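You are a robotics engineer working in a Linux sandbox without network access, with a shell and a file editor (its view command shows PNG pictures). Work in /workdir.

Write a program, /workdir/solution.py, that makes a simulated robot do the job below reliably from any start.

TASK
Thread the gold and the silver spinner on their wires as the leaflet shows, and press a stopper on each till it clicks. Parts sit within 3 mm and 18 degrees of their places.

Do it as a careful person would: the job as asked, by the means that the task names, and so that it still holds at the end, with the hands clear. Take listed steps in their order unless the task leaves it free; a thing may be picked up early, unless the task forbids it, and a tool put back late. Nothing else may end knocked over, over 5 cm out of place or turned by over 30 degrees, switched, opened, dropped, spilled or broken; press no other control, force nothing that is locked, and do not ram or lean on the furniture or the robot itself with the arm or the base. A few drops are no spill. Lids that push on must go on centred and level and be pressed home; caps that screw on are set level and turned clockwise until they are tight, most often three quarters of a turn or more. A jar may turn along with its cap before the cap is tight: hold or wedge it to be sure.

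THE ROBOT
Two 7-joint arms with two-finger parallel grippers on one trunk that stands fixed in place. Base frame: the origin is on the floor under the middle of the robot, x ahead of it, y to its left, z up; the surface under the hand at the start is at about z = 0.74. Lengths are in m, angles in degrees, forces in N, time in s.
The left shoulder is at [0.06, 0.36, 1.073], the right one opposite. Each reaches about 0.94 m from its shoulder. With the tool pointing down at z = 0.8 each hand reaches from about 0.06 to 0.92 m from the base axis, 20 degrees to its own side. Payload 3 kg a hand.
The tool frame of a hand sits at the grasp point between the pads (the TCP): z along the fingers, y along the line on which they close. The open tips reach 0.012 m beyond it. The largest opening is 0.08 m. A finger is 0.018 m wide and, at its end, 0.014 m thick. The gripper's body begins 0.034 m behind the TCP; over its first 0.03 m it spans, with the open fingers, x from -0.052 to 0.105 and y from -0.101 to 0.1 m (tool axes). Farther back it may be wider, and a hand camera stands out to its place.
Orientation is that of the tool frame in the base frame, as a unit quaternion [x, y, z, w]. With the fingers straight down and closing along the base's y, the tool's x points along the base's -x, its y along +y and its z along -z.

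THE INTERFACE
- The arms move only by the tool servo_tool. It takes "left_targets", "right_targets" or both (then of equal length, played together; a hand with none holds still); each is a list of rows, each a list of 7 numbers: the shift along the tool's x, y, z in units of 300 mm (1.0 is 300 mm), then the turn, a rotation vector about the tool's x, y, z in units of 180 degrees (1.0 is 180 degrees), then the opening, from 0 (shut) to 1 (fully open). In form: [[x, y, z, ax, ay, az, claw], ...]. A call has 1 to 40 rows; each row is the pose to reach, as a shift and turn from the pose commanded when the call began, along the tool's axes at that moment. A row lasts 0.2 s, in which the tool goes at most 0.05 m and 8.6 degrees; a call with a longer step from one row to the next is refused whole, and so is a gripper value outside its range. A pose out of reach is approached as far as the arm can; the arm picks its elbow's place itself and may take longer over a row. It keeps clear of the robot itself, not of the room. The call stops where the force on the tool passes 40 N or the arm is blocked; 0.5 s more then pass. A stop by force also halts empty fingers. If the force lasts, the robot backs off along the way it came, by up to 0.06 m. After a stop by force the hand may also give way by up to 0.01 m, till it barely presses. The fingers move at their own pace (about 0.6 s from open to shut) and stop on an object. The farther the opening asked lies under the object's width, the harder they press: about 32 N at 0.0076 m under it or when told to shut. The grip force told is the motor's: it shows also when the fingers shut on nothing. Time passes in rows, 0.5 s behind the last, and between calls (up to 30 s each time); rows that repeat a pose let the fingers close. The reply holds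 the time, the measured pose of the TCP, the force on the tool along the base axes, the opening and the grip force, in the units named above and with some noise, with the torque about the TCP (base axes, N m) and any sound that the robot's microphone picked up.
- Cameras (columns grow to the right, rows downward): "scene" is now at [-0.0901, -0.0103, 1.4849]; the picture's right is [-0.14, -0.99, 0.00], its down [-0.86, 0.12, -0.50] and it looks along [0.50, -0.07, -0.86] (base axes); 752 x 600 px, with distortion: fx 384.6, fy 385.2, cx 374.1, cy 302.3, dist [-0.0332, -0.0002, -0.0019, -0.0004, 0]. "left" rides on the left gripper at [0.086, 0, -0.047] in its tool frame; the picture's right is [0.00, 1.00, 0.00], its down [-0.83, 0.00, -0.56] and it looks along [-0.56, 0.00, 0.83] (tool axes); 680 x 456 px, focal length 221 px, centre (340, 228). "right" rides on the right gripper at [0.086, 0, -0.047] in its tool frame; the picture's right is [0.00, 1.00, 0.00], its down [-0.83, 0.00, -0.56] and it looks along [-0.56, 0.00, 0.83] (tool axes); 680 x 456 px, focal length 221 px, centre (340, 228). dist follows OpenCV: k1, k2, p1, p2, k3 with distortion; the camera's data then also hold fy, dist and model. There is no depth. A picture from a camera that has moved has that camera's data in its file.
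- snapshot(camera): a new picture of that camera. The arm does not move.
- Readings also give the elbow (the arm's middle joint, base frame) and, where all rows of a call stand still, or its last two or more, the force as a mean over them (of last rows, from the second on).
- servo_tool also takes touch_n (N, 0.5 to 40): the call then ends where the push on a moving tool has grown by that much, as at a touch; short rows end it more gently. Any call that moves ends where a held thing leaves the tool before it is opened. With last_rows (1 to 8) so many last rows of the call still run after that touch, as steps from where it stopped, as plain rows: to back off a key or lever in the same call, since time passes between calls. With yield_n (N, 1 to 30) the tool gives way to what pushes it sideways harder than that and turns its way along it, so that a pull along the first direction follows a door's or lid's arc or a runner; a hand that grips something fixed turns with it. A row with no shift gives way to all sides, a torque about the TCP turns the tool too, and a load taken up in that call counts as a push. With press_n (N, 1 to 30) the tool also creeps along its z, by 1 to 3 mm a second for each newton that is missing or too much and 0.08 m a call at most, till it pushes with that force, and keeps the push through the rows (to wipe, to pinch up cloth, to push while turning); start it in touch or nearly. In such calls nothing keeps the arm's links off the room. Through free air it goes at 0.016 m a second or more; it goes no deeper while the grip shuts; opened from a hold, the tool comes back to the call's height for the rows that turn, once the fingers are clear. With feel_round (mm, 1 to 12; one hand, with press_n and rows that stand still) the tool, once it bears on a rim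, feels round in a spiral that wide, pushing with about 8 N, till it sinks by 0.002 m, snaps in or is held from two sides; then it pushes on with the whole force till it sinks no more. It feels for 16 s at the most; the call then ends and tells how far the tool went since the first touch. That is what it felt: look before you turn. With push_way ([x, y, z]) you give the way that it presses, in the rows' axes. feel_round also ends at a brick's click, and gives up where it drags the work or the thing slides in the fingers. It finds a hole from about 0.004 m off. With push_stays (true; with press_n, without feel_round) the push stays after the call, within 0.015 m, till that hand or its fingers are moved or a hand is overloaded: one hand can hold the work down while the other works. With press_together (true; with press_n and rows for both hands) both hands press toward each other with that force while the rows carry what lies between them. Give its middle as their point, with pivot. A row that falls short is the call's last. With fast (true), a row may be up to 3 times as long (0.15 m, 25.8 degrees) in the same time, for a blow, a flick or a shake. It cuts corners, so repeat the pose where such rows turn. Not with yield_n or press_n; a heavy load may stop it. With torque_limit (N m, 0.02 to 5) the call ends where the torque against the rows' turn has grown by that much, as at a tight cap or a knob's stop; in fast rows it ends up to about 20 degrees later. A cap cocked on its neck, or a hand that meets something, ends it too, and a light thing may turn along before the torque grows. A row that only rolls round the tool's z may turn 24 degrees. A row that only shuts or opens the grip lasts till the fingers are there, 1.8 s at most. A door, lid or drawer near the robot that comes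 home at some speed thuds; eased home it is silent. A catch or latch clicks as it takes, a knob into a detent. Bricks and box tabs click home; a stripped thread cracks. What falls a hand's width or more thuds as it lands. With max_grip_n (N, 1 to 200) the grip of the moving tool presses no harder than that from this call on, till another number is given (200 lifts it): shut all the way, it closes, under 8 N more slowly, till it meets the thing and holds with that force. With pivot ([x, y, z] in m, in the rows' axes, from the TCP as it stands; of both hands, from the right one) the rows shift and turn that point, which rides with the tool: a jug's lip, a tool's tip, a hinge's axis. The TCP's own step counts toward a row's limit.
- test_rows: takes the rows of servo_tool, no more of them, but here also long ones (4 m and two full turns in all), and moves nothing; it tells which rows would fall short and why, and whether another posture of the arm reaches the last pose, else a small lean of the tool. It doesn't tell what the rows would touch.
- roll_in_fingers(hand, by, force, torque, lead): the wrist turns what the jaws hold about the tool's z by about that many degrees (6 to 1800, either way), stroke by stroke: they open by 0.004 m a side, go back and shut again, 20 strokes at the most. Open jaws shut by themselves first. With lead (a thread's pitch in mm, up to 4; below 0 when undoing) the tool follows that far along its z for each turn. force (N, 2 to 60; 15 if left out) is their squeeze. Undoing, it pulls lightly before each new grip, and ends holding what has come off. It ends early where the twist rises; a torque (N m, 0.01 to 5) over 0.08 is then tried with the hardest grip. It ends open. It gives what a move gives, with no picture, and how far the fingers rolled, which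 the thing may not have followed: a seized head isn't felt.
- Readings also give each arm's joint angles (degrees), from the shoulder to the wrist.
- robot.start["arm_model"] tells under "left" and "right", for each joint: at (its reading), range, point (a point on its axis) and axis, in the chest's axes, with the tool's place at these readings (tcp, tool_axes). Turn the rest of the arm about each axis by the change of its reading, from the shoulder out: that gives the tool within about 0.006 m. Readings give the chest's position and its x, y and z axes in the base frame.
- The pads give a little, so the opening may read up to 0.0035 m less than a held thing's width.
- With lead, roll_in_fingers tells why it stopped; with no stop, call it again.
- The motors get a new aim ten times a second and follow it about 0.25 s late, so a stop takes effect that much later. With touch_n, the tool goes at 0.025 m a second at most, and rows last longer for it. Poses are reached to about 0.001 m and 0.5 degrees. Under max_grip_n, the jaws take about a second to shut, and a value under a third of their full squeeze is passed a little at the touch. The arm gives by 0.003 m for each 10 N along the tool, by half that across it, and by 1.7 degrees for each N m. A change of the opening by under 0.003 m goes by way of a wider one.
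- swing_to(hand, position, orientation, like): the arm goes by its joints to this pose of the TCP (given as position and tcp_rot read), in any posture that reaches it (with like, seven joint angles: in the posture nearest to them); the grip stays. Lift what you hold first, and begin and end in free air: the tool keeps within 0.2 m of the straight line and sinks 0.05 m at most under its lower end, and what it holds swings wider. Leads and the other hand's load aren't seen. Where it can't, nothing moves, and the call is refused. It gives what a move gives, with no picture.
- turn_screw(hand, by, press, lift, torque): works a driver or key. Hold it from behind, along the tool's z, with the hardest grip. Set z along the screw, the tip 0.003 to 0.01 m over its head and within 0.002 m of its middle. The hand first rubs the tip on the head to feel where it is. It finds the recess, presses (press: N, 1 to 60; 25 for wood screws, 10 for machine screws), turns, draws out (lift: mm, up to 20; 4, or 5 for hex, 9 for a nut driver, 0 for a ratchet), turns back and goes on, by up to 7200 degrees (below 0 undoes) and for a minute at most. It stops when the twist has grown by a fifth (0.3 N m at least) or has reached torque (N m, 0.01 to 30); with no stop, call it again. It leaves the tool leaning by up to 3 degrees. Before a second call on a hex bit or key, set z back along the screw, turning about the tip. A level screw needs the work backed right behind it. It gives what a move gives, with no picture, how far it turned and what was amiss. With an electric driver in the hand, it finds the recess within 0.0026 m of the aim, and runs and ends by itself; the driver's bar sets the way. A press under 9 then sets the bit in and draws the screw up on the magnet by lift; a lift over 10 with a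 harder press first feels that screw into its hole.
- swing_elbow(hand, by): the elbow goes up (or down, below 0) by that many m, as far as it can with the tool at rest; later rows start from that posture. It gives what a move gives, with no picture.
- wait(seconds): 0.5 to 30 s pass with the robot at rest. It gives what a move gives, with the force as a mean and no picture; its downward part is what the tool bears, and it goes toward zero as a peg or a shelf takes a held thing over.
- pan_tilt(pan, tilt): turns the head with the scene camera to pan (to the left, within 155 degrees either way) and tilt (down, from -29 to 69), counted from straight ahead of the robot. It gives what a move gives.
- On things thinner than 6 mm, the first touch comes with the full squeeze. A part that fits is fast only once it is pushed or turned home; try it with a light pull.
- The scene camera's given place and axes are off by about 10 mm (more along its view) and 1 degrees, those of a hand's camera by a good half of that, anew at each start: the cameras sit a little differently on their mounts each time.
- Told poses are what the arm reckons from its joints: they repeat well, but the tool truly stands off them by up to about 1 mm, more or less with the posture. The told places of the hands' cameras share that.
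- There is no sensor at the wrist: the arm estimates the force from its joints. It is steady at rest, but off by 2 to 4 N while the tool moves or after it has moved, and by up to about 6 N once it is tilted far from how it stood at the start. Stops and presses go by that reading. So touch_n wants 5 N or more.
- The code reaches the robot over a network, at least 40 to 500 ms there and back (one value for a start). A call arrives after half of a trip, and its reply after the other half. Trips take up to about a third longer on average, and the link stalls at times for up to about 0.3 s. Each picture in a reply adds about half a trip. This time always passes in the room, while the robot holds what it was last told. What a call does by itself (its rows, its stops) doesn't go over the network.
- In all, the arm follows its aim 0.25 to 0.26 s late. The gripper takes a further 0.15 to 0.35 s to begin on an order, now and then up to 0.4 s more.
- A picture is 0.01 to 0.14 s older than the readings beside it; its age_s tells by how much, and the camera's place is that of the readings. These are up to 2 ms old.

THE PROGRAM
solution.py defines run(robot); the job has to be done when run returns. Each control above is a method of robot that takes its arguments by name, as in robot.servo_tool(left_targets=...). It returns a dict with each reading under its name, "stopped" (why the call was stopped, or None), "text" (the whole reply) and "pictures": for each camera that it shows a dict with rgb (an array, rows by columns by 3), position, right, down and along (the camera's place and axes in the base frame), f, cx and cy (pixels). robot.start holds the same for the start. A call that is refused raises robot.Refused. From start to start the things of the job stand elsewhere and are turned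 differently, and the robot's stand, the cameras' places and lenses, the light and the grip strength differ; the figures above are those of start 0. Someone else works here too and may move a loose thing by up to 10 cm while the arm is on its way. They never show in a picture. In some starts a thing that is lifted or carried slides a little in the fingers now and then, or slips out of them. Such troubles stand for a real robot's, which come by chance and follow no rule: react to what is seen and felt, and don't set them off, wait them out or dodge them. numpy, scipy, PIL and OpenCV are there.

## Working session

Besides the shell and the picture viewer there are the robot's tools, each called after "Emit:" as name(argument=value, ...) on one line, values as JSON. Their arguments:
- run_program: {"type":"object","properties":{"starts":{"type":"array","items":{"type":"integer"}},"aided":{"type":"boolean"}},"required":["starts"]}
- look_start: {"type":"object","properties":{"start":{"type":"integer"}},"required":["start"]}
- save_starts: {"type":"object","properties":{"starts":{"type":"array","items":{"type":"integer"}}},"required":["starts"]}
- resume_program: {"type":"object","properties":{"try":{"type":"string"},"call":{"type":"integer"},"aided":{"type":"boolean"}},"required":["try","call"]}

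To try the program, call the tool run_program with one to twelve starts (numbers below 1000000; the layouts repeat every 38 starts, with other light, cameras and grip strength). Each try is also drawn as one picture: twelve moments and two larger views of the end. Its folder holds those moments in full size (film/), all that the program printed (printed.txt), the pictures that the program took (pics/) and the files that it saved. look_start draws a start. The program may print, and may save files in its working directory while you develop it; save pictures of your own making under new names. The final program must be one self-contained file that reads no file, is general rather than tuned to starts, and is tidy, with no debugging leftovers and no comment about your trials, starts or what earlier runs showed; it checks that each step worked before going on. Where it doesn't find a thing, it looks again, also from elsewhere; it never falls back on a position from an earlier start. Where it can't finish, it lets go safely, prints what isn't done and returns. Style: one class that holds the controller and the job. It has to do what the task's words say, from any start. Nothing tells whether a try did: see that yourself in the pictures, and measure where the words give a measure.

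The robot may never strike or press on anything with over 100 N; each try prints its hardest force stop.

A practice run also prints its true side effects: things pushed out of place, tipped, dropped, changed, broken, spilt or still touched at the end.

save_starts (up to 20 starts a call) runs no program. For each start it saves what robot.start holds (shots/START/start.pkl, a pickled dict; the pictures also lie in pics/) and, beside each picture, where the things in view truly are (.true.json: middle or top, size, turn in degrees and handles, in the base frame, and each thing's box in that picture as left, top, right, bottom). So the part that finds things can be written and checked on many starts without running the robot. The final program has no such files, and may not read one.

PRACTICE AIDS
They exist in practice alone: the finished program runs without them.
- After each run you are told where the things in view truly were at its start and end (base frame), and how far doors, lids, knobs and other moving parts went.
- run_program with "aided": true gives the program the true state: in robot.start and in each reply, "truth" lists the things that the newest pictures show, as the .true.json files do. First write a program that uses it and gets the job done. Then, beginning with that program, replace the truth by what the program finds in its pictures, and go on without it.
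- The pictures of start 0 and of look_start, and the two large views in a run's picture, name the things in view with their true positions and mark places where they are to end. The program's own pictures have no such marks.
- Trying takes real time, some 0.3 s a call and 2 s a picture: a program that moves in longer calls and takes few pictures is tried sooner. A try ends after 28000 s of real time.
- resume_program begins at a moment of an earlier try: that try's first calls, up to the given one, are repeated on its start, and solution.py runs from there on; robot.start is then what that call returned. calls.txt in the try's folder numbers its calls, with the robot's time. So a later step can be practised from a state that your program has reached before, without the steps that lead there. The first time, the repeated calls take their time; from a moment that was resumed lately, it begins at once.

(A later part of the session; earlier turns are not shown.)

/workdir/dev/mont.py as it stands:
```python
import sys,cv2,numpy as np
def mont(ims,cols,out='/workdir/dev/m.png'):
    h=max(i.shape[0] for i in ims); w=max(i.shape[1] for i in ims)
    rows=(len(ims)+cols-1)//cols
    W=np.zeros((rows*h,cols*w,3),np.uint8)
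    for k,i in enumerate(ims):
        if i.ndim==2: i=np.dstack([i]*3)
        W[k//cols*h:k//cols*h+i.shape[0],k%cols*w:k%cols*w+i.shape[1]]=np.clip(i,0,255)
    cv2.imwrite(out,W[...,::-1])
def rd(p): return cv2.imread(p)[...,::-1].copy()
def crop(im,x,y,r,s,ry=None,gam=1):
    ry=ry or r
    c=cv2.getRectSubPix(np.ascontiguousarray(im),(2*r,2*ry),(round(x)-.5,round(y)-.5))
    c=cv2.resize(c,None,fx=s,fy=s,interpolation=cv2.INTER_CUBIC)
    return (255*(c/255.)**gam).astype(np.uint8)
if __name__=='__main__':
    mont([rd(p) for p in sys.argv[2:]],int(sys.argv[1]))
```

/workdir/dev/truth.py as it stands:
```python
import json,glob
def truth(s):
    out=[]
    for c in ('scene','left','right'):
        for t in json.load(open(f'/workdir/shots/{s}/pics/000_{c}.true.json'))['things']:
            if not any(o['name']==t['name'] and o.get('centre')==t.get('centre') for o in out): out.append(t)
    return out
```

Emit:
run_program(starts=[0,6,8,29], aided=true)

```text
start 0: the program ran to its end; ended at 70 s after 53 calls; force stops 0; side effects: none; picture: runs/006_start0/film.png
truly, at the start (base frame, m): spinner jig middle [0.456, -0.042, 0.811], turned -7.0 degrees; red bead middle [0.781, 0.016, 0.747], turned 127.0 degrees; brass spinner body middle [0.765, 0.305, 0.753], turned 5.0 degrees; yellow bead middle [0.684, 0.271, 0.755], turned -96.0 degrees; black bead middle [0.681, 0.143, 0.76], turned 88.0 degrees; gold spinner blade middle [0.462, 0.076, 0.744], turned 75.0 degrees; orange bead middle [0.613, 0.206, 0.76], turned 88.0 degrees; green bead middle [0.757, -0.04, 0.747], turned -20.0 degrees; nickel spinner body middle [0.609, 0.069, 0.753], turned -138.0 degrees; white bead middle [0.605, -0.407, 0.746], turned 70.0 degrees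; blue bead middle [0.665, -0.194, 0.76], turned -83.0 degrees; silver spinner blade middle [0.668, -0.095, 0.744], turned 52.0 degrees; pink bead middle [0.602, -0.262, 0.76], turned -83.0 degrees; wire stopper middle [0.498, 0.045, 0.746], turned 5.0 degrees; wire stopper middle [0.754, -0.103, 0.746], turned 172.0 degrees; silver spinner board middle [0.627, -0.259, 0.769], turned -83.0 degrees
truly, at the end (base frame, m): spinner jig middle [0.456, -0.042, 0.811], turned -7.0 degrees; red bead middle [0.781, 0.016, 0.747], turned 127.0 degrees; brass spinner body middle [0.765, 0.305, 0.753], turned 5.0 degrees; yellow bead middle [0.684, 0.271, 0.755], turned -96.0 degrees; black bead middle [0.681, 0.143, 0.76], turned 88.0 degrees; gold spinner blade middle [0.462, 0.076, 0.744], turned 75.0 degrees; orange bead middle [0.613, 0.206, 0.76], turned 88.0 degrees; green bead middle [0.757, -0.04, 0.747], turned -20.0 degrees; nickel spinner body middle [0.609, 0.069, 0.753], turned -138.0 degrees; white bead middle [0.605, -0.407, 0.746], turned 70.0 degrees; blue bead middle [0.665, -0.194, 0.76], turned -83.0 degrees; silver spinner blade middle [0.668, -0.095, 0.744], turned 52.0 degrees; pink bead middle [0.602, -0.262, 0.76], turned -83.0 degrees; wire stopper middle [0.498, 0.045, 0.746], turned 5.0 degrees; wire stopper middle [0.754, -0.103, 0.746], turned 172.0 degrees; silver spinner board middle [0.627, -0.259, 0.769], turned -83.0 degrees
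-0.15 -0.31] w 0.0799 0.1 F [0.0, -0.3, -0.3] None [] t 18.9 1.1
right move [ 0.456 -0.042  0.915] err mm [ 0.  -0.5 -0.1] deg [-0.11  0.04  0.24] w 0.0799 0.1 F [1.3, -1.0, 0.0] None [] t 21.2 1.0
right move [ 0.456 -0.042  0.91 ] err mm [-0.4  0.  -0.3] deg [ 0.04  0.11 -0.47] w 0.0799 0.0 F [0.2, -0.4, 0.9] None [] t 23.9 1.7
right move [ 0.456 -0.042  0.92 ] err mm [ 0.3 -0.3  0.3] deg [-0.15 -0.24 -0.18] w 0.0799 0.1 F [-1.3, -0.5, -1.6] None [] t 26.7 1.6
right move [ 0.456 -0.042  0.91 ] err mm [ 0.3 -0.4  0.1] deg [ 0.25  0.06 -0.1 ] w 0.0799 0.0 F [0.7, 1.2, 0.0] None [] t 29.3 1.2
right move [ 0.5 -0.4  1. ] err mm [ 0.2 -0.9 -0.2] deg [-0.23 -0.11  0.23] w 0.05 0.0 F [1.2, 0.8, -0.5] None [] t 33.7 2.2
right move [ 0.5 -0.4  1. ] err mm [ 0.1 -0.9 -0.1] deg [-0.11  0.    0.  ] w 0.02 0.1 F [0.8, 0.5, 0.0] None [] t 35.4 0.8
left move [0.55 0.38 0.98] err mm [ 0.3 -0.7 -0.1] deg [0.   0.04 0.  ] w 0.0799 0.1 F [-2.5, 0.4, 0.1] None [] t 37.4 0.9
left move [0.68 0.36 0.96] err mm [ 0.6 -0.  -0.1] deg [-0.18  0.28  0.1 ] w 0.0799 0.2 F [-1.1, -0.1, -0.2] None [] t 39.3 1.0
left move [0.66 0.26 0.95] err mm [-0.3  0.5 -0.7] deg [-0.11  0.24  0.14] w 0.0799 0.0 F [0.6, -1.0, -1.2] None [] t 42.3 1.4
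left move [0.66 0.08 0.96] err mm [-0.3 -0.4 -0.7] deg [-0.14  0.14 -0.17] w 0.0799 0.1 F [0.1, -1.7, -0.3] None [] t 44.7 2.6
left move [0.64 0.06 0.96] err mm [-0.1 -0.5 -0.3] deg [ 0.24 -0.18 -0.08] w 0.0799 0.1 F [-1.4, -0.3, -0.2] None [] t 47.5 1.3
left move [0.55 0.08 0.96] err mm [ 0.2 -0.2 -0.1] deg [ 0.05 -0.1  -0.31] w 0.0799 0.0 F [-1.0, -0.6, 0.6] None [] t 50.0 1.0
left move [0.52 0.11 0.98] err mm [-0.3  0.6 -0.1] deg [ 0.26 -0.04  0.41] w 0.0799 0.1 F [-1.9, 0.1, 0.4] None [] t 52.6 1.2
left move [ 0.456 -0.042  0.915] err mm [ 0.5 -0.3 -0.7] deg [ 0.18  0.19 -0.24] w 0.0799 0.1 F [0.1, -0.4, -0.6] None [] t 55.0 1.4
left move [ 0.456 -0.042  0.91 ] err mm [ 0.1  0.4 -0.9] deg [-0.14  0.13  0.34] w 0.0799 0.0 F [-1.5, 1.5, -0.6] None [] t 57.8 1.9
left move [ 0.456 -0.042  0.92 ] err mm [0.2 0.1 0.3] deg [-0.39 -0.16 -0.07] w 0.0799 0.0 F [0.0, -0.2, 0.1] None [] t 60.5 1.6
left move [ 0.456 -0.042  0.91 ] err mm [-0.2 -0.3 -0.3] deg [ 0.07 -0.03  0.03] w 0.0799 0.0 F [1.1, -1.1, -0.3] None [] t 63.0 1.4
left move [0.5 0.4 1. ] err mm [-0.2 -0.1 -0.5] deg [ 0.11  0.   -0.11] w 0.05 0.0 F [0.5, -1.2, 0.2] None [] t 67.5 3.0
left move [0.5 0.4 1. ] err mm [ 0.  -0.3 -0.4] deg [0.   0.   0.11] w 0.02 0.1 F [0.4, -1.6, 0.1] None [] t 69.3 0.7

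start 6: the program ran to its end; ended at 88 s after 53 calls; force stops 0; side effects: none; picture: runs/006_start6/film.png
truly, at the start (base frame, m): spinner jig middle [0.622, 0.011, 0.811], turned 103.0 degrees; red bead middle [0.723, 0.113, 0.747], turned 178.0 degrees; brass spinner body middle [0.574, 0.345, 0.753], turned 11.0 degrees; yellow bead middle [0.722, 0.397, 0.746], turned 119.0 degrees; black bead middle [0.734, 0.183, 0.76], turned 90.0 degrees; gold spinner blade middle [0.825, 0.328, 0.744], turned -174.0 degrees; orange bead middle [0.665, 0.244, 0.76], turned 90.0 degrees; green bead middle [0.664, -0.325, 0.756], turned -147.0 degrees; nickel spinner body middle [0.578, -0.331, 0.753], turned -58.0 degrees; white bead middle [0.766, -0.102, 0.746], turned 119.0 degrees; blue bead middle [0.744, -0.196, 0.76], turned -89.0 degrees; silver spinner blade middle [0.797, -0.155, 0.746], turned -65.0 degrees; pink bead middle [0.675, -0.257, 0.76], turned -89.0 degrees; wire stopper middle [0.561, 0.213, 0.746], turned 97.0 degrees; wire stopper middle [0.8, -0.261, 0.746], turned 90.0 degrees; gold spinner board middle [0.69, 0.243, 0.769], turned -90.0 degrees
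truly, at the end (base frame, m): spinner jig middle [0.622, 0.011, 0.811], turned 103.0 degrees; red bead middle [0.723, 0.113, 0.747], turned 178.0 degrees; brass spinner body middle [0.574, 0.345, 0.753], turned 11.0 degrees; yellow bead middle [0.722, 0.397, 0.746], turned 119.0 degrees; black bead middle [0.734, 0.183, 0.76], turned 90.0 degrees; gold spinner blade middle [0.825, 0.328, 0.744], turned -174.0 degrees; orange bead middle [0.665, 0.244, 0.76], turned 90.0 degrees; green bead middle [0.664, -0.325, 0.756], turned -147.0 degrees; nickel spinner body middle [0.578, -0.331, 0.753], turned -58.0 degrees; white bead middle [0.766, -0.102, 0.746], turned 119.0 degrees; blue bead middle [0.744, -0.196, 0.76], turned -89.0 degrees; silver spinner blade middle [0.797, -0.155, 0.746], turned -65.0 degrees; pink bead middle [0.675, -0.257, 0.76], turned -89.0 degrees; wire stopper middle [0.561, 0.213, 0.746], turned 97.0 degrees; wire stopper middle [0.8, -0.261, 0.746], turned 90.0 degrees; gold spinner board middle [0.69, 0.243, 0.769], turned -90.0 degrees
r mm [ 0.1 -0.6  0.2] deg [-0.34  0.07 -0.07] w 0.0801 0.1 F [4.1, -1.6, -1.9] None [] t 24.1 1.5
right move [0.622 0.011 0.915] err mm [ 0.  -0.1  0. ] deg [ 0.11 -0.04  0.13] w 0.0801 0.0 F [2.2, -1.3, 2.0] None [] t 27.2 1.6
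right move [0.622 0.011 0.91 ] err mm [ 0.1 -0.8 -0.2] deg [-0.09 -0.14 -0.13] w 0.0801 0.0 F [0.3, -2.0, -0.7] None [] t 30.4 1.6
right move [0.622 0.011 0.92 ] err mm [ 0.8 -0.4  0.6] deg [-0.01 -0.01 -0.04] w 0.0801 0.1 F [-0.5, -2.5, 0.9] None [] t 33.8 1.5
right move [0.622 0.011 0.91 ] err mm [ 0.7 -0.3  0.7] deg [ 0.09 -0.24 -0.17] w 0.0801 0.1 F [-0.5, -1.9, 1.1] None [] t 36.9 1.5
right move [ 0.5 -0.4  1. ] err mm [ 0.  -1.2  0.4] deg [-0.23 -0.23  0.11] w 0.0499 0.0 F [1.0, -1.5, 0.6] None [] t 41.8 2.7
right move [ 0.5 -0.4  1. ] err mm [ 0.1 -1.1  0.1] deg [-0.23 -0.11  0.  ] w 0.02 0.1 F [0.9, -1.0, 0.9] None [] t 43.9 0.8
left move [0.55 0.38 0.98] err mm [-0.7  0.7  0.5] deg [-0.13 -0.08  0.09] w 0.0801 0.0 F [1.9, 1.9, 1.5] None [] t 47.1 2.7
left move [0.68 0.36 0.96] err mm [-0.7  0.7  0.9] deg [ 0.1  -0.12  0.12] w 0.0801 0.1 F [2.4, 1.8, -0.6] None [] t 50.4 1.4
left move [0.66 0.26 0.95] err mm [-0.1  0.1  0.5] deg [ 0.18 -0.01 -0.04] w 0.0801 0.1 F [3.2, 2.1, 1.0] None [] t 54.0 1.4
left move [0.66 0.08 0.96] err mm [-0.2  0.7  0.6] deg [-0.07  0.24 -0.02] w 0.0801 0.0 F [0.5, 3.7, 2.4] None [] t 57.0 1.1
left move [0.64 0.06 0.96] err mm [-0.6  0.5  0.7] deg [ 0.11 -0.18  0.01] w 0.0801 0.0 F [1.7, 1.6, 1.2] None [] t 60.3 1.7
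left move [0.55 0.08 0.96] err mm [-0.5  0.1  0.2] deg [ 0.05 -0.1  -0.16] w 0.0801 0.0 F [3.2, 0.7, 0.5] None [] t 63.3 1.6
left move [0.52 0.11 0.98] err mm [-0.5 -0.7 -0.6] deg [ 0.02 -0.18 -0.11] w 0.0801 0.2 F [2.4, 4.6, 0.3] None [] t 67.4 1.8
left move [0.622 0.011 0.915] err mm [0.  0.2 0.3] deg [-0.19  0.18  0.12] w 0.0801 0.0 F [1.7, -0.8, 1.2] None [] t 70.3 1.5
left move [0.622 0.011 0.91 ] err mm [ 0.  -0.4  0. ] deg [-0.02 -0.12  0.11] w 0.0801 0.0 F [2.0, 3.7, 0.8] None [] t 73.6 1.5
left move [0.622 0.011 0.92 ] err mm [-0.1 -0.5 -0.3] deg [-0.03 -0.11  0.21] w 0.0801 0.1 F [2.1, 1.0, 1.3] None [] t 76.9 1.6
left move [0.622 0.011 0.91 ] err mm [-0.3 -0.3 -0.6] deg [ 0.03 -0.18  0.03] w 0.0801 0.1 F [1.7, 0.8, 1.8] None [] t 80.1 1.5
left move [0.5 0.4 1. ] err mm [ 0.2 -0.5 -0.2] deg [ 0.11  0.11 -0.11] w 0.0499 0.0 F [2.8, 0.5, -1.6] None [] t 85.0 2.5
left move [0.5 0.4 1. ] err mm [ 0.2 -0.5 -0.1] deg [0.   0.23 0.11] w 0.02 0.0 F [1.8, 0.7, -1.5] None [] t 87.3 1.0

start 8: the program ran to its end; ended at 76 s after 53 calls; force stops 0; side effects: none; picture: runs/006_start8/film.png
truly, at the start (base frame, m): spinner jig middle [0.776, 0.001, 0.811], turned -96.0 degrees; red bead middle [0.892, -0.083, 0.747], turned -163.0 degrees; brass spinner body middle [0.717, 0.381, 0.753], turned -18.0 degrees; yellow bead middle [0.685, 0.264, 0.746], turned -18.0 degrees; black bead middle [0.839, 0.188, 0.76], turned 88.0 degrees; gold spinner blade middle [0.669, 0.141, 0.744], turned 85.0 degrees; orange bead middle [0.771, 0.251, 0.76], turned 88.0 degrees; green bead middle [0.752, -0.127, 0.747], turned -74.0 degrees; nickel spinner body middle [0.852, 0.005, 0.753], turned -114.0 degrees; white bead middle [0.696, -0.026,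 0.746], turned -175.0 degrees; blue bead middle [0.851, -0.189, 0.76], turned -96.0 degrees; silver spinner blade middle [0.794, -0.323, 0.753], turned -54.0 degrees; pink bead middle [0.775, -0.241, 0.76], turned -96.0 degrees; wire stopper middle [0.645, 0.014, 0.746], turned 70.0 degrees; wire stopper middle [0.699, -0.066, 0.746], turned -101.0 degrees; silver spinner board middle [0.8, -0.244, 0.769], turned -96.0 degrees
truly, at the end (base frame, m): spinner jig middle [0.776, 0.001, 0.811], turned -96.0 degrees; red bead middle [0.892, -0.083, 0.747], turned -163.0 degrees; brass spinner body middle [0.717, 0.381, 0.753], turned -18.0 degrees; yellow bead middle [0.685, 0.264, 0.746], turned -18.0 degrees; gold spinner blade middle [0.669, 0.141, 0.744], turned 85.0 degrees; green bead middle [0.752, -0.127, 0.747], turned -74.0 degrees; nickel spinner body middle [0.852, 0.005, 0.753], turned -114.0 degrees; white bead middle [0.696, -0.026, 0.746], turned -175.0 degrees; blue bead middle [0.851, -0.189, 0.76], turned -96.0 degrees; silver spinner blade middle [0.794, -0.323, 0.753], turned -54.0 degrees; pink bead middle [0.775, -0.241, 0.76], turned -96.0 degrees; wire stopper middle [0.645, 0.014, 0.746], turned 70.0 degrees; wire stopper middle [0.699, -0.066, 0.746], turned -101.0 degrees
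, -0.6] None [] t 20.3 1.3
right move [0.776 0.001 0.915] err mm [ 0.1  0.2 -0.3] deg [ 0.07 -0.15 -0.27] w 0.0799 0.1 F [0.2, 0.7, -1.3] None [] t 23.7 1.9
right move [0.776 0.001 0.91 ] err mm [-1.3 -0.8  4.8] deg [ -9.57 -16.72  54.65] w 0.0799 0.1 F [-0.1, 1.0, 0.5] None [] t 25.3 0.9
right move [0.776 0.001 0.92 ] err mm [-3.8  2.1  4. ] deg [32.64 -3.44 47.87] w 0.0799 0.0 F [-0.8, 0.0, -1.8] None [] t 28.5 1.5
right move [0.776 0.001 0.91 ] err mm [-0.8 -1.8  4.3] deg [ 4.65 12.2  56.14] w 0.0799 0.0 F [0.6, 0.8, -0.4] None [] t 31.2 1.6
right move [ 0.5 -0.4  1. ] err mm [-218.5  402.9 -122.3] deg [  3.23 -18.9   55.02] w 0.0502 0.0 F [-0.5, 0.3, -1.2] None [] t 37.1 3.4
right move [ 0.5 -0.4  1. ] err mm [-219.4  403.1 -122.4] deg [  3.35 -18.9   54.92] w 0.0201 0.0 F [0.0, 0.8, -1.5] None [] t 39.1 0.8
left move [0.55 0.38 0.98] err mm [ 0.9 -0.4 -1.2] deg [ 0.02 -0.08 -0.11] w 0.0799 0.2 F [-1.2, -0.2, 0.9] None [] t 41.4 1.0
left move [0.68 0.36 0.96] err mm [ 0.5 -0.3  0. ] deg [0.06 0.35 0.23] w 0.0799 0.1 F [0.3, -0.8, 1.3] None [] t 43.6 1.5
left move [0.66 0.26 0.95] err mm [ 0.4 -0.2  0.1] deg [0.11 0.15 0.27] w 0.0799 0.2 F [-1.6, -1.2, 1.0] None [] t 46.7 1.8
left move [0.66 0.08 0.96] err mm [ 0.9  0.8 -0.2] deg [ 0.08  0.28 -0.03] w 0.0799 0.0 F [-1.7, 0.4, 0.1] None [] t 49.3 1.1
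left move [0.64 0.06 0.96] err mm [ 0.  -0.7  0. ] deg [-0.11  0.06 -0.01] w 0.0799 0.1 F [-2.9, -1.8, 2.2] None [] t 52.4 1.4
left move [0.55 0.08 0.96] err mm [ 0.7  0.3 -0.1] deg [ 0.3  -0.11 -0.16] w 0.0799 0.0 F [-1.0, -2.0, 1.4] None [] t 55.1 1.8
left move [0.52 0.11 0.98] err mm [-0.1  0.3 -0.2] deg [ 0.29 -0.18  0.3 ] w 0.0799 0.0 F [-1.5, -1.6, 1.0] None [] t 58.0 1.6
left move [0.776 0.001 0.915] err mm [ 0.  -0.1 -0.1] deg [-0.04  0.11 -0.13] w 0.0799 0.1 F [-1.1, -1.1, 1.3] None [] t 61.0 1.7
left move [0.776 0.001 0.91 ] err mm [-1.9  0.   3.5] deg [  9.31 -16.41 -53.47] w 0.0799 0.0 F [-1.1, -1.6, 0.3] None [] t 62.8 1.1
left move [0.776 0.001 0.92 ] err mm [-4.4 -1.7  3.8] deg [-31.73  -3.38 -46.77] w 0.0799 0.0 F [-1.5, -0.6, -1.0] None [] t 65.7 1.6
left move [0.776 0.001 0.91 ] err mm [-1.2  0.5  4.2] deg [ -5.16  11.9  -54.94] w 0.0799 0.1 F [-0.7, 0.2, 1.4] None [] t 68.5 1.8
left move [0.5 0.4 1. ] err mm [ -64.1 -393.5 -109. ] deg [-10.62 -13.05 -16.97] w 0.0502 0.0 F [-2.2, -1.5, 0.2] None [] t 73.8 3.6
left move [0.5 0.4 1. ] err mm [ -64.  -393.6 -109.2] deg [-10.61 -12.92 -16.84] w 0.0201 0.1 F [-1.4, -1.4, 1.0] None [] t 75.8 0.9

start 29: the program ran to its end; ended at 69 s after 53 calls; force stops 1, the hardest at 40 N; side effects: none; picture: runs/006_start29/film.png
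truly, at the start (base frame, m): spinner jig middle [0.593, 0.066, 0.811], turned -126.0 degrees; red bead middle [0.825, 0.272, 0.747], turned -173.0 degrees; brass spinner body middle [0.728, 0.173, 0.746], turned -180.0 degrees; yellow bead middle [0.81, 0.348, 0.746], turned 118.0 degrees; black bead middle [0.733, 0.237, 0.76], turned 90.0 degrees; gold spinner blade middle [0.718, 0.413, 0.747], turned -160.0 degrees; orange bead middle [0.663, 0.297, 0.76], turned 90.0 degrees; green bead middle [0.813, -0.185, 0.747], turned -75.0 degrees; nickel spinner body middle [0.75, -0.304, 0.753], turned 144.0 degrees; white bead middle [0.72, -0.295, 0.746], turned -125.0 degrees; blue bead middle [0.744, -0.13, 0.76], turned -102.0 degrees; silver spinner blade middle [0.789, -0.084, 0.745], turned -12.0 degrees; pink bead middle [0.663, -0.174, 0.76], turned -102.0 degrees; wire stopper middle [0.567, 0.271, 0.746], turned 45.0 degrees; wire stopper middle [0.832, 0.032, 0.746], turned -135.0 degrees; silver spinner board middle [0.687, -0.179, 0.769], turned -102.0 degrees
truly, at the end (base frame, m): spinner jig middle [0.593, 0.066, 0.811], turned -126.0 degrees; red bead middle [0.825, 0.272, 0.747], turned -173.0 degrees; brass spinner body middle [0.728, 0.173, 0.746], turned -180.0 degrees; yellow bead middle [0.81, 0.348, 0.746], turned 118.0 degrees; black bead middle [0.733, 0.237, 0.76], turned 90.0 degrees; gold spinner blade middle [0.718, 0.413, 0.747], turned -160.0 degrees; orange bead middle [0.663, 0.297, 0.76], turned 90.0 degrees; green bead middle [0.813, -0.185, 0.747], turned -75.0 degrees; nickel spinner body middle [0.75, -0.304, 0.753], turned 144.0 degrees; white bead middle [0.72, -0.295, 0.746], turned -125.0 degrees; blue bead middle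 [0.744, -0.13, 0.76], turned -102.0 degrees; silver spinner blade middle [0.789, -0.084, 0.745], turned -12.0 degrees; pink bead middle [0.663, -0.174, 0.76], turned -102.0 degrees; wire stopper middle [0.567, 0.271, 0.746], turned 45.0 degrees; wire stopper middle [0.832, 0.032, 0.746], turned -135.0 degrees; gold spinner board middle [0.688, 0.297, 0.769], turned -90.0 degrees
0.98] err mm [ 0.7 -0.6 -0.5] deg [ 0.14  0.18 -0.09] w 0.0802 0.0 F [1.6, 1.0, -0.7] None [] t 18.8 1.4
right move [0.593 0.066 0.915] err mm [ 1.2 -0.6  0.2] deg [ 0.07 -0.15  0.24] w 0.0802 0.0 F [0.2, -1.0, -1.2] None [] t 21.3 1.6
right move [0.593 0.066 0.91 ] err mm [ 1.1 -0.8 -0.4] deg [-0.15 -0.02  0.09] w 0.0802 0.1 F [2.3, 0.4, 0.9] None [] t 24.2 1.5
right move [0.593 0.066 0.92 ] err mm [ 1.8 -1.4  0.3] deg [ 0.21 -0.14 -0.07] w 0.0802 0.1 F [0.2, 0.2, -0.5] None [] t 26.9 1.4
right move [0.593 0.066 0.91 ] err mm [ 2.1 -0.8 -0.7] deg [-0.02 -0.18 -0.13] w 0.0802 0.0 F [0.7, 0.6, 0.5] None [] t 29.4 1.4
right move [ 0.5 -0.4  1. ] err mm [ 0.1 -0.7 -0.5] deg [-0.23 -0.23  0.11] w 0.0502 0.1 F [0.9, 0.8, -0.6] None [] t 33.6 2.5
right move [ 0.5 -0.4  1. ] err mm [ 0.  -0.7 -0.6] deg [ 0.   -0.11  0.  ] w 0.0201 0.0 F [1.0, 0.3, 0.0] None [] t 35.6 0.9
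left move [0.55 0.38 0.98] err mm [-0.6 -0.2  0.6] deg [ 0.25  0.17 -0.07] w 0.0802 0.1 F [-1.1, 1.0, -0.3] None [] t 37.5 1.0
left move [0.68 0.36 0.96] err mm [ 0.2  0.5 -0.9] deg [ 0.05  0.13 -0.11] w 0.0802 0.1 F [-1.0, 1.5, 0.7] None [] t 39.6 1.1
left move [0.66 0.26 0.95] err mm [0.4 0.7 0.5] deg [ 0.24 -0.27  0.05] w 0.0802 0.1 F [1.8, 1.3, -0.2] None [] t 42.5 1.4
left move [0.66 0.08 0.96] err mm [0.9 1.  0.1] deg [ 0.1   0.12 -0.29] w 0.0802 0.0 F [-1.5, 0.2, -0.2] None [] t 44.8 1.0
left move [0.64 0.06 0.96] err mm [ 0.3 -0.1  0.3] deg [ 0.17  0.06 -0.44] w 0.0802 0.1 F [-2.1, 0.8, 0.1] None [] t 47.5 1.2
left move [0.55 0.08 0.96] err mm [0.8 0.3 0.6] deg [ 0.2  -0.16 -0.16] w 0.0802 0.1 F [0.4, 0.4, -1.1] None [] t 50.0 1.5
left move [0.52 0.11 0.98] err mm [0.8 0.  0.4] deg [ 0.36 -0.04 -0.04] w 0.0802 0.1 F [-0.5, 1.1, 0.4] None [] t 52.5 1.4
left move [0.593 0.066 0.915] err mm [ 0.2 -0.1  1.1] deg [ 0.07  0.15 -0.5 ] w 0.0802 0.1 F [0.1, 1.1, -0.2] None [] t 54.7 1.4
left move [0.593 0.066 0.91 ] err mm [0.3 0.7 0.3] deg [0.11 0.1  0.26] w 0.0802 0.1 F [-0.2, 0.6, 1.1] None [] t 57.4 1.6
left move [0.593 0.066 0.92 ] err mm [1.4 1.  1. ] deg [-0.34 -0.08 -0.17] w 0.0802 0.1 F [-1.6, 0.2, 0.0] None [] t 60.1 1.4
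left move [0.593 0.066 0.91 ] err mm [1.  0.6 0.6] deg [ 0.03 -0.18  0.03] w 0.0802 0.0 F [-0.9, 0.2, -0.9] None [] t 62.7 1.2
left move [0.5 0.4 1. ] err mm [-0.5 -0.1  0.1] deg [ 0.11 -0.23 -0.34] w 0.0502 0.1 F [-1.6, 0.4, 0.2] None [] t 67.0 2.1
left move [0.5 0.4 1. ] err mm [ 0.   0.  -0.1] deg [ 0.   -0.11 -0.11] w 0.0201 0.0 F [-1.6, 0.6, 0.0] None [] t 68.5 0.7
```

```bash
cd /workdir; ls runs
```

```text
002_start1
004_start0
005_start5
006_start0
006_start29
006_start6
006_start8
```

```bash
cd /workdir; head -8 runs/006_start29/printed.txt | cut -c1-250; cat > dev/cal0.py <<'E'
import sys; sys.path.insert(0,'dev')
from mont import *; import pickle, itertools, time
from scipy.spatial.transform import Rotation as Rot
from scipy.optimize import least_squares
np.set_printoptions(precision=2,suppress=True,linewidth=200)
def load(run,h):
    L=[e for e in pickle.load(open(f'runs/{run}/log.pkl','rb')) if e['cam']==h]
    V=[]
    for e in L:
        p=e['pic']; R=Rot.from_quat(e['last'][h+'_tcp_rot']).as_matrix(); t=np.array(e['last'][h+'_position'])
        C=Rot.from_matrix(np.array([p['right'],p['down'],p['along']]).T).as_matrix()
        V.append(dict(rgb=p['rgb'],C=C,c=np.array(p['position']),R=R,t=t,tag=e['tag'],w=e['last'][h+'_gripper_width'],q=e['last'][h+'_joint angles']))
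    return V
def calib(V,freef=False,verbose=True):
    sift=cv2.SIFT_create(contrastThreshold=0.02,enable_precise_upscale=True)
    mask=np.full((456,680),255,'u1'); mask[415:]=0
    for s in (-1,1): cv2.fillPoly(mask,[np.array([[340+s*65,270],[340+s*150,270],[340+s*320,430],[340+s*130,430],[340+s*65,365]])],0)
    F=[]
    for v in V:
        g=cv2.cvtColor(v['rgb'],cv2.COLOR_RGB2GRAY); g=(255*(g/255.)**.6).astype('u1')
        k,d=sift.detectAndCompute(g,mask); F.append((np.array([q.pt for q in k])-[339.5,227.5],d,np.array([q.size for q in k])))
    I=[];A=[];B=[]
    for i,j in itertools.combinations(range(len(V)),2):
        for m,n in cv2.BFMatcher().knnMatch(F[i][1],F[j][1],k=2):
            if m.distance<.75*n.distance and F[i][2][m.queryIdx]<8: I.append((i,j));A.append(F[i][0][m.queryIdx]);B.append(F[j][0][m.trainIdx])
    I=np.array(I);A=np.array(A);B=np.array(B)
    C=np.array([v['C'] for v in V]); c=np.array([v['c'] for v in V])
    def res(x):
        f=220.8+(x[6] if freef else 0)
        C2=C@Rot.from_rotvec(x[3:6],degrees=True).as_matrix(); c2=c+C@x[:3]*1e-3
        a=np.einsum('nij,nj->ni',C2[I[:,0]],np.c_[A/f,np.ones(len(A))]); b=np.einsum('nij,nj->ni',C2[I[:,1]],np.c_[B/f,np.ones(len(A))])
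        t=c2[I[:,1]]-c2[I[:,0]]
        la=np.einsum('nji,nj->ni',C2[I[:,0]],np.cross(t,b)); lb=np.einsum('nji,nj->ni',C2[I[:,1]],np.cross(t,a))
        return f*(a*np.cross(t,b)).sum(1)/np.sqrt((la[:,:2]**2).sum(1)+(lb[:,:2]**2).sum(1))
    x=np.zeros(7 if freef else 6)
    for sc in (3,1,.3):
        r=least_squares(res,x,loss='cauchy',f_scale=sc); x=r.x
    e=res(x); ok=abs(e)<1
    sd=np.sqrt(np.diag(np.linalg.inv(r.jac.T@r.jac)))*e[ok].std()
    Rt=Rot.from_matrix([v['R'].T@v['C'] for v in V]).mean().as_matrix(); pt=np.mean([v['R'].T@(v['c']-v['t']) for v in V],0)
    P=pt+Rt@x[:3]*1e-3; M=Rt@Rot.from_rotvec(x[3:6],degrees=True).as_matrix()
    if verbose: print(len(V),ok.sum(),'rms %.2f'%e[ok].std(),x,'sd',sd,'cam in tool',P*1e3)
    return x,P,M
if __name__=='__main__':
  for s in (0,6,8,29):
    for h in ('right','left'):
        V=load(f'006_start{s}',h)[:11]; print(s,h)
        calib(V,True); calib(V); calib(V[:7]); calib(V[4:11])
E
time python3 dev/cal0.py
```

```text
left move [0.45 0.4  1.05] err mm [0.3 0.  0. ] deg [ 0.11 -0.11 -0.23] w 0.0802 0.1 F [-1.4, 0.4, -0.5] None [] t 1.6 1.4
right move [ 0.55 -0.46  0.98] err mm [ 4.7 18.8  2.8] deg [-0.28 -1.58 -0.4 ] w 0.0802 0.0 F [1.8, 2.4, -0.9] stopped in row 7 (right hand): the force on the tool passed its limit at 40 N (the readings are from after the stop); the commanded pose is
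right move [ 0.68 -0.44  0.96] err mm [ 0.4 -0.9  0.2] deg [0.04 0.26 0.11] w 0.0802 0.1 F [0.5, 0.0, 0.7] None [] t 5.9 1.1
right move [ 0.66 -0.34  0.95] err mm [ 0.7 -0.3 -0.4] deg [-0.14  0.15 -0.11] w 0.0802 0.0 F [0.5, 1.6, -0.1] None [] t 8.8 1.4
right move [ 0.66 -0.16  0.96] err mm [ 1.1 -0.2 -0.3] deg [-0.04  0.28  0.54] w 0.0802 0.3 F [-0.4, -0.6, -0.2] None [] t 11.1 1.3
right move [ 0.64 -0.14  0.96] err mm [ 0.4 -0.7 -0.6] deg [-0.14  0.06  0.21] w 0.0802 0.1 F [1.9, 0.2, 0.0] None [] t 13.8 1.3
right move [ 0.55 -0.16  0.96] err mm [ 1.1 -0.2 -0.4] deg [0.1  0.21 0.41] w 0.0802 0.0 F [0.8, -0.8, -0.1] None [] t 16.3 1.2
right move [ 0.52 -0.19  0.98] err mm [ 0.7 -0.6 -0.5] deg [ 0.14  0.18 -0.09] w 0.0802 0.0 F [1.6, 1.0, -0.7] None [] t 18.8 1.4
0 right
11 312 rms 0.38 [-0.1   5.54  2.13  0.07  0.03 -0.    0.1 ] sd [0.18 0.21 0.42 0.03 0.03 0.02 0.36] cam in tool [ 80.44   0.27 -48.26]
11 311 rms 0.37 [-0.07  5.51  2.22  0.06  0.02 -0.  ] sd [0.14 0.18 0.25 0.03 0.03 0.02] cam in tool [ 80.41   0.3  -48.17]
7 165 rms 0.39 [-0.54  5.67  2.27  0.09  0.1   0.03] sd [0.5  0.5  0.55 0.07 0.07 0.03] cam in tool [ 80.29  -0.28 -48.18]
7 178 rms 0.38 [ 0.25  5.76  2.2   0.11 -0.03 -0.05] sd [0.11 0.14 0.32 0.03 0.03 0.04] cam in tool [ 80.22   0.44 -48.33]
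0 left
11 398 rms 0.40 [-5.87  4.44 -5.36  0.81  0.81 -0.24 -6.25] sd [0.17 0.17 0.34 0.03 0.02 0.02 0.29] cam in tool [ 84.44  -5.27 -54.79]
11 407 rms 0.35 [ -4.2    1.64 -12.62   0.35   0.6   -0.23] sd [0.21 0.29 0.3  0.05 0.03 0.01] cam in tool [ 90.84  -3.59 -59.21]
7 243 rms 0.33 [ -4.46   1.38 -12.57   0.31   0.63  -0.25] sd [0.41 0.41 0.39 0.05 0.05 0.02] cam in tool [ 90.86  -3.92 -58.88]
7 185 rms 0.36 [ -3.63   2.16 -12.66   0.42   0.5   -0.25] sd [0.18 0.28 0.42 0.05 0.04 0.04] cam in tool [ 90.37  -3.26 -59.73]
6 right
11 270 rms 0.46 [ -2.7   -3.35 -16.97  -0.87   0.8    0.59  18.74] sd [0.28 0.38 0.7  0.04 0.05 0.03 0.55] cam in tool [ 97.51  -2.88 -59.11]
11 303 rms 0.35 [1.21 3.14 5.22 0.28 0.21 0.73] sd [0.22 0.27 0.29 0.04 0.04 0.02] cam in tool [ 79.66   1.02 -44.41]
7 149 rms 0.31 [1.09 3.04 5.61 0.29 0.21 0.72] sd [0.31 0.46 0.49 0.05 0.05 0.03] cam in tool [ 79.49   0.91 -44.01]
7 144 rms 0.35 [1.13 3.55 5.02 0.3  0.24 0.71] sd [0.22 0.39 0.32 0.05 0.04 0.03] cam in tool [ 79.27   1.05 -44.96]
6 left
11 463 rms 0.36 [ 3.   -4.09  0.35  0.33  0.28 -0.2   0.33] sd [0.16 0.2  0.35 0.03 0.03 0.02 0.28] cam in tool [ 89.9    2.5  -45.04]
11 465 rms 0.36 [ 2.96 -3.98  0.71  0.35  0.28 -0.21] sd [0.16 0.22 0.26 0.03 0.03 0.02] cam in tool [ 89.61   2.46 -44.8 ]
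7 192 rms 0.31 [ 2.91 -4.29  0.84  0.35  0.29 -0.22] sd [0.23 0.3  0.44 0.04 0.03 0.02] cam in tool [ 89.88   2.48 -44.54]
7 214 rms 0.39 [ 2.88 -4.25  0.46  0.31  0.34 -0.28] sd [0.22 0.4  0.37 0.05 0.04 0.05] cam in tool [ 90.03   2.66 -44.85]
8 right
11 694 rms 0.32 [ 0.58  3.23  2.74 -0.22  0.36  0.4  -0.65] sd [0.12 0.19 0.4  0.03 0.02 0.01 0.3 ] cam in tool [ 82.25   0.27 -46.27]
11 694 rms 0.33 [ 0.56  3.2   1.84 -0.24  0.36  0.4 ] sd [0.13 0.16 0.19 0.02 0.02 0.02] cam in tool [ 82.78   0.26 -47.  ]
7 157 rms 0.36 [ 0.88  3.31  2.03 -0.23  0.35  0.41] sd [0.32 0.29 0.59 0.04 0.04 0.04] cam in tool [ 82.6    0.64 -46.83]
7 440 rms 0.31 [ 0.63  3.06  1.87 -0.26  0.34  0.4 ] sd [0.16 0.2  0.22 0.03 0.03 0.03] cam in tool [ 82.79   0.03 -46.97]
8 left
11 366 rms 0.32 [-0.66  1.69  5.53 -0.38 -0.23  0.64  0.43] sd [0.14 0.17 0.36 0.03 0.02 0.02 0.25] cam in tool [ 80.63   0.34 -44.01]
11 366 rms 0.33 [-0.67  1.76  6.05 -0.36 -0.23  0.64] sd [0.15 0.15 0.2  0.03 0.03 0.02] cam in tool [ 80.28   0.32 -43.62]
7 90 rms 0.32 [-0.92  1.25  6.41 -0.42 -0.2   0.67] sd [0.42 0.69 0.67 0.08 0.06 0.04] cam in tool [ 80.72   0.09 -43.14]
7 240 rms 0.32 [-0.72  1.74  6.05 -0.38 -0.21  0.6 ] sd [0.18 0.17 0.28 0.04 0.04 0.04] cam in tool [ 79.8    0.12 -43.65]
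29 right
11 185 rms 0.40 [ 1.91 -1.71 -1.48  0.85  0.   -0.12 -4.43] sd [0.34 0.28 0.69 0.05 0.06 0.03 0.55] cam in tool [ 87.44   2.04 -47.36]
11 185 rms 0.35 [ 1.73 -3.8  -6.44  0.57  0.05 -0.17] sd [0.27 0.33 0.34 0.05 0.05 0.02] cam in tool [ 91.96   1.85 -50.28]
7 86 rms 0.30 [ 1.18 -3.14 -6.65  0.61  0.15 -0.19] sd [0.47 0.62 0.55 0.07 0.08 0.04] cam in tool [ 91.45   1.36 -50.98]
7 95 rms 0.37 [ 1.66 -3.68 -6.79  0.59  0.05 -0.21] sd [0.37 0.5  0.51 0.06 0.08 0.04] cam in tool [ 92.13   1.91 -50.68]
29 left
11 666 rms 0.37 [ 6.21  2.09  2.23  0.29 -0.39 -0.04  0.34] sd [0.13 0.26 0.51 0.04 0.02 0.02 0.46] cam in tool [ 83.12   5.49 -46.81]
11 668 rms 0.38 [ 6.17  2.15  2.57  0.3  -0.38 -0.04] sd [0.11 0.26 0.23 0.04 0.02 0.02] cam in tool [ 82.89   5.44 -46.56]
7 237 rms 0.36 [ 4.95  2.63  1.37  0.29 -0.22 -0.07] sd [0.24 0.37 0.47 0.05 0.03 0.02] cam in tool [ 83.35   4.23 -47.82]
7 319 rms 0.33 [ 6.31  2.23  3.2   0.36 -0.36 -0.19] sd [0.17 0.32 0.27 0.05 0.04 0.04] cam in tool [ 82.61   5.81 -46.19]
real	0m35.351s
user	0m42.698s
sys	0m4.770s
```

```bash
cd /workdir; cat > dev/fing0.py <<'E'
from cal0 import *
D={}
for s in (0,6,8,29):
    for h in ('right','left'):
        V=load(f'006_start{s}',h); D[s,h]=calib(V[:11],verbose=False)
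pickle.dump(D,open('dev/cal0.pkl','wb'))
V=load('006_start29','left')
m=np.mean([v['rgb'] for v in V[:11]],0).astype('u1')
G=[]
for v in V[:11]:
    g=np.log(v['rgb'].astype('f4')+12); G.append(np.sqrt((cv2.Sobel(g,-1,1,0)**2+cv2.Sobel(g,-1,0,1)**2).sum(2)))
g=np.clip(np.median(G,0)*80,0,255).astype('u1')
o=[]
for im in (m,np.dstack([g]*3)):
    c=crop(im,180,360,130,4,90,gam=.7)
    for u in range(60,310,20): cv2.putText(c,str(u),((u-50)*4,12),0,.4,(255,255,0)); cv2.line(c,((u-50)*4,0),((u-50)*4,20),(255,255,0))
    for u in range(280,450,20): cv2.putText(c,str(u),(0,(u-270)*4),0,.4,(255,255,0)); cv2.line(c,(0,(u-270)*4),(30,(u-270)*4),(255,255,0))
    o.append(c)
mont(o,2)
E
python3 dev/fing0.py
```

```text
(no output)
```

View /workdir/dev/m.png

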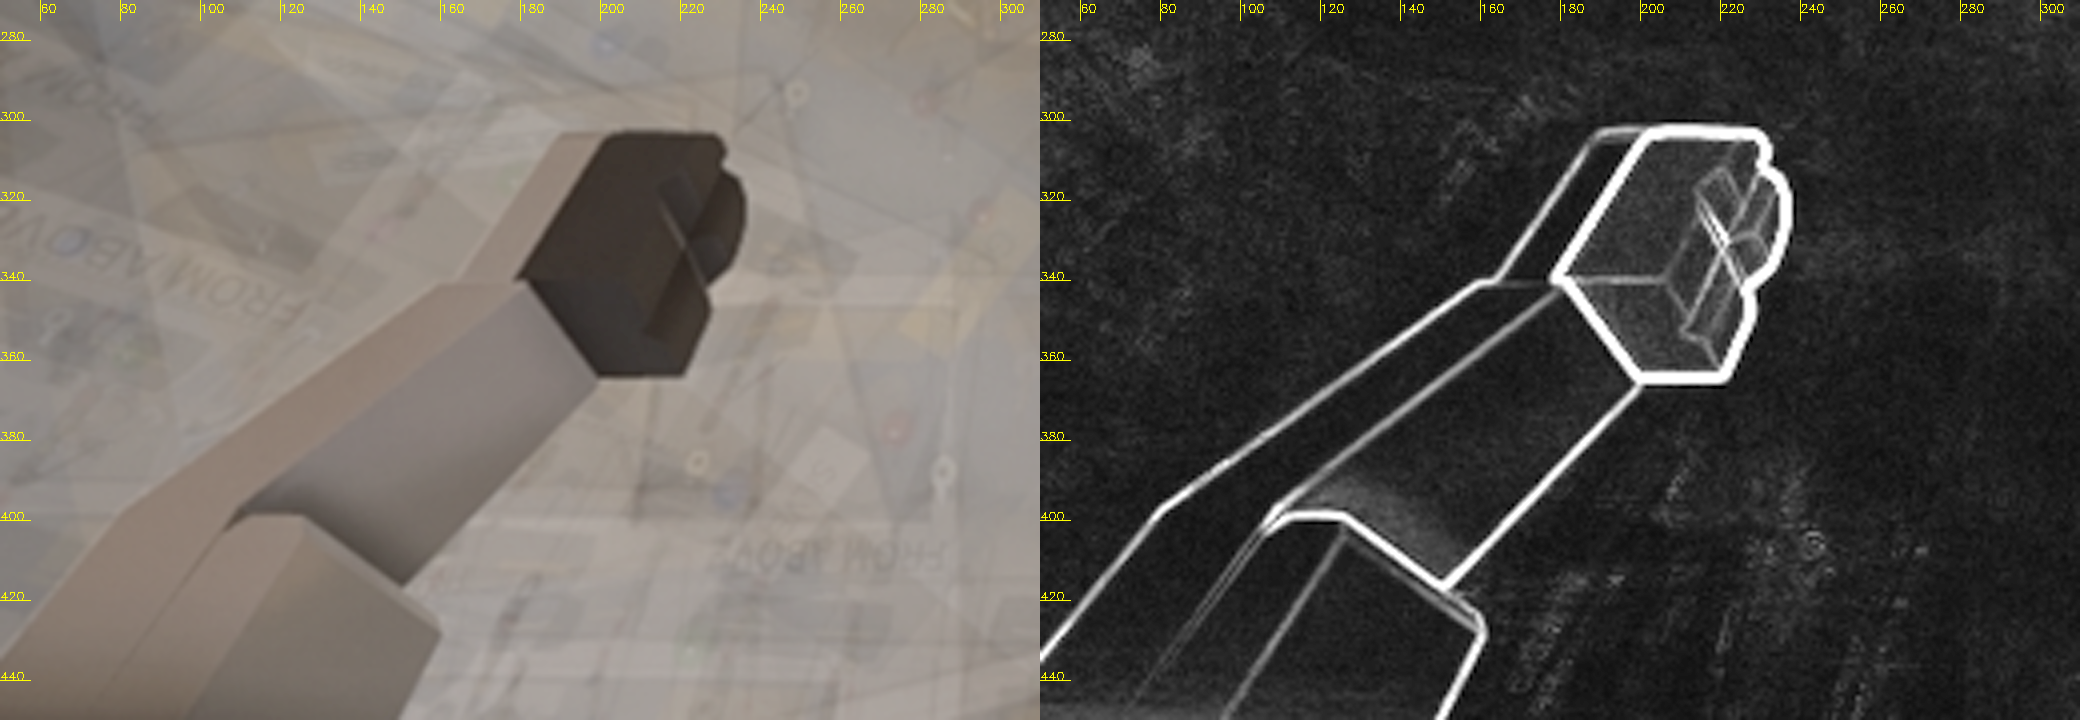

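```bash
cd /workdir; cat > dev/meas.py <<'E'
from cal0 import *
from truth import truth
D=pickle.load(open('dev/cal0.pkl','rb'))
def views(s):
    out=[]
    for h in ('right','left'):
        x=D[s,h][0]
        for v in load(f'006_start{s}',h)[:11]:
            v['c']=v['c']+v['C']@x[:3]*1e-3; v['C']=v['C']@Rot.from_rotvec(x[3:6],degrees=True).as_matrix(); out.append(v)
    return out
def plane(v,o,a,b,ra,rb,res,step=10,gam=.6):
    A,B=np.meshgrid(np.arange(*ra,res),np.arange(rb[1],rb[0],-res))
    Q=(o+1e-3*(A[...,None]*a+B[...,None]*b)-v['c'])@v['C']
    im=cv2.remap(v['rgb'],(Q[...,0]/Q[...,2]*220.8+339.5).astype('f4'),(Q[...,1]/Q[...,2]*220.8+227.5).astype('f4'),cv2.INTER_CUBIC)
    im=(255*(im/255)**gam).astype('u1')
    if step:
      for i in range(ra[0],ra[1],step):
        cv2.putText(im,str(i),(int((i-ra[0])/res),10),0,.35,(255,255,0))
        for j in range(rb[0],rb[1],step):
            cv2.circle(im,(round((i-ra[0])/res),round((rb[1]-j)/res)),1,(0,255,0),-1)
            if i==ra[0]: cv2.putText(im,str(j),(2,int((rb[1]-j)/res)),0,.35,(255,255,0))
    return im
def frame(s,name):
    t=[t for t in truth(s) if t['name']==name][0]
    return np.array([*t['centre'][:2],0.74]),Rot.from_euler('z',t['yaw'],degrees=True).as_matrix().T
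if __name__=='__main__':
    V=views(29); o,(ex,ey,ez)=frame(29,'spinner jig')
    for z in np.arange(14,30,1.):
        ims=[plane(V[k],o+ez*z*1e-3,ex,ey,(-90,90),(-36,-15),.5,0).astype(float).mean(2) for k in (7,8,9,10,18,19,20,21)]
        ims=[i-cv2.GaussianBlur(i,(0,0),4) for i in ims]
        print(z,np.mean(ims,0).std().round(2),end='; ')
    L=[plane(V[k],o+ez*.024,ex,ey,(-110,110),(-50,50),.25) for k in (8,19)]
    L+=[plane(V[k],o,ex,ez,(-110,110),(0,150),.25) for k in (7,21)]
    mont(L,2)
E
python3 dev/meas.py
```

```text
14.0 5.8; 15.0 5.95; 16.0 5.92; 17.0 5.83; 18.0 5.88; 19.0 6.13; 20.0 6.54; 21.0 7.14; 22.0 7.98; 23.0 9.1; 24.0 10.24; 25.0 10.86; 26.0 10.53; 27.0 9.52; 28.0 8.36; 29.0 7.32; 
```

View /workdir/dev/m.png

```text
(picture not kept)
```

```bash
cd /workdir; cat > dev/meas2.py <<'E'
from meas import *
V=views(0); o,(ex,ey,ez)=frame(0,'silver spinner board')
L=[plane(V[k],o+ez*.009,ex,ey,(-110,110),(-100,100),.33) for k in (0,6)]
W=views(6); o2,(fx,fy,_)=frame(6,'gold spinner board')
L+=[plane(W[k],o2+ez*.009,fx,fy,(-110,110),(-100,100),.33) for k in (11,)]
L+=[plane(W[k],o2+fy*.045,fx,ez,(-110,110),(-10,70),.33) for k in (11,17)]
L+=[plane(W[k],o2-fy*.025,fx,ez,(-110,110),(-10,70),.33) for k in (17,)]
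mont(L,3)
im=cv2.imread('dev/m.png'); cv2.imwrite('dev/m.png',im[:860])
E
python3 dev/meas2.py
```

```text
(no output)
```

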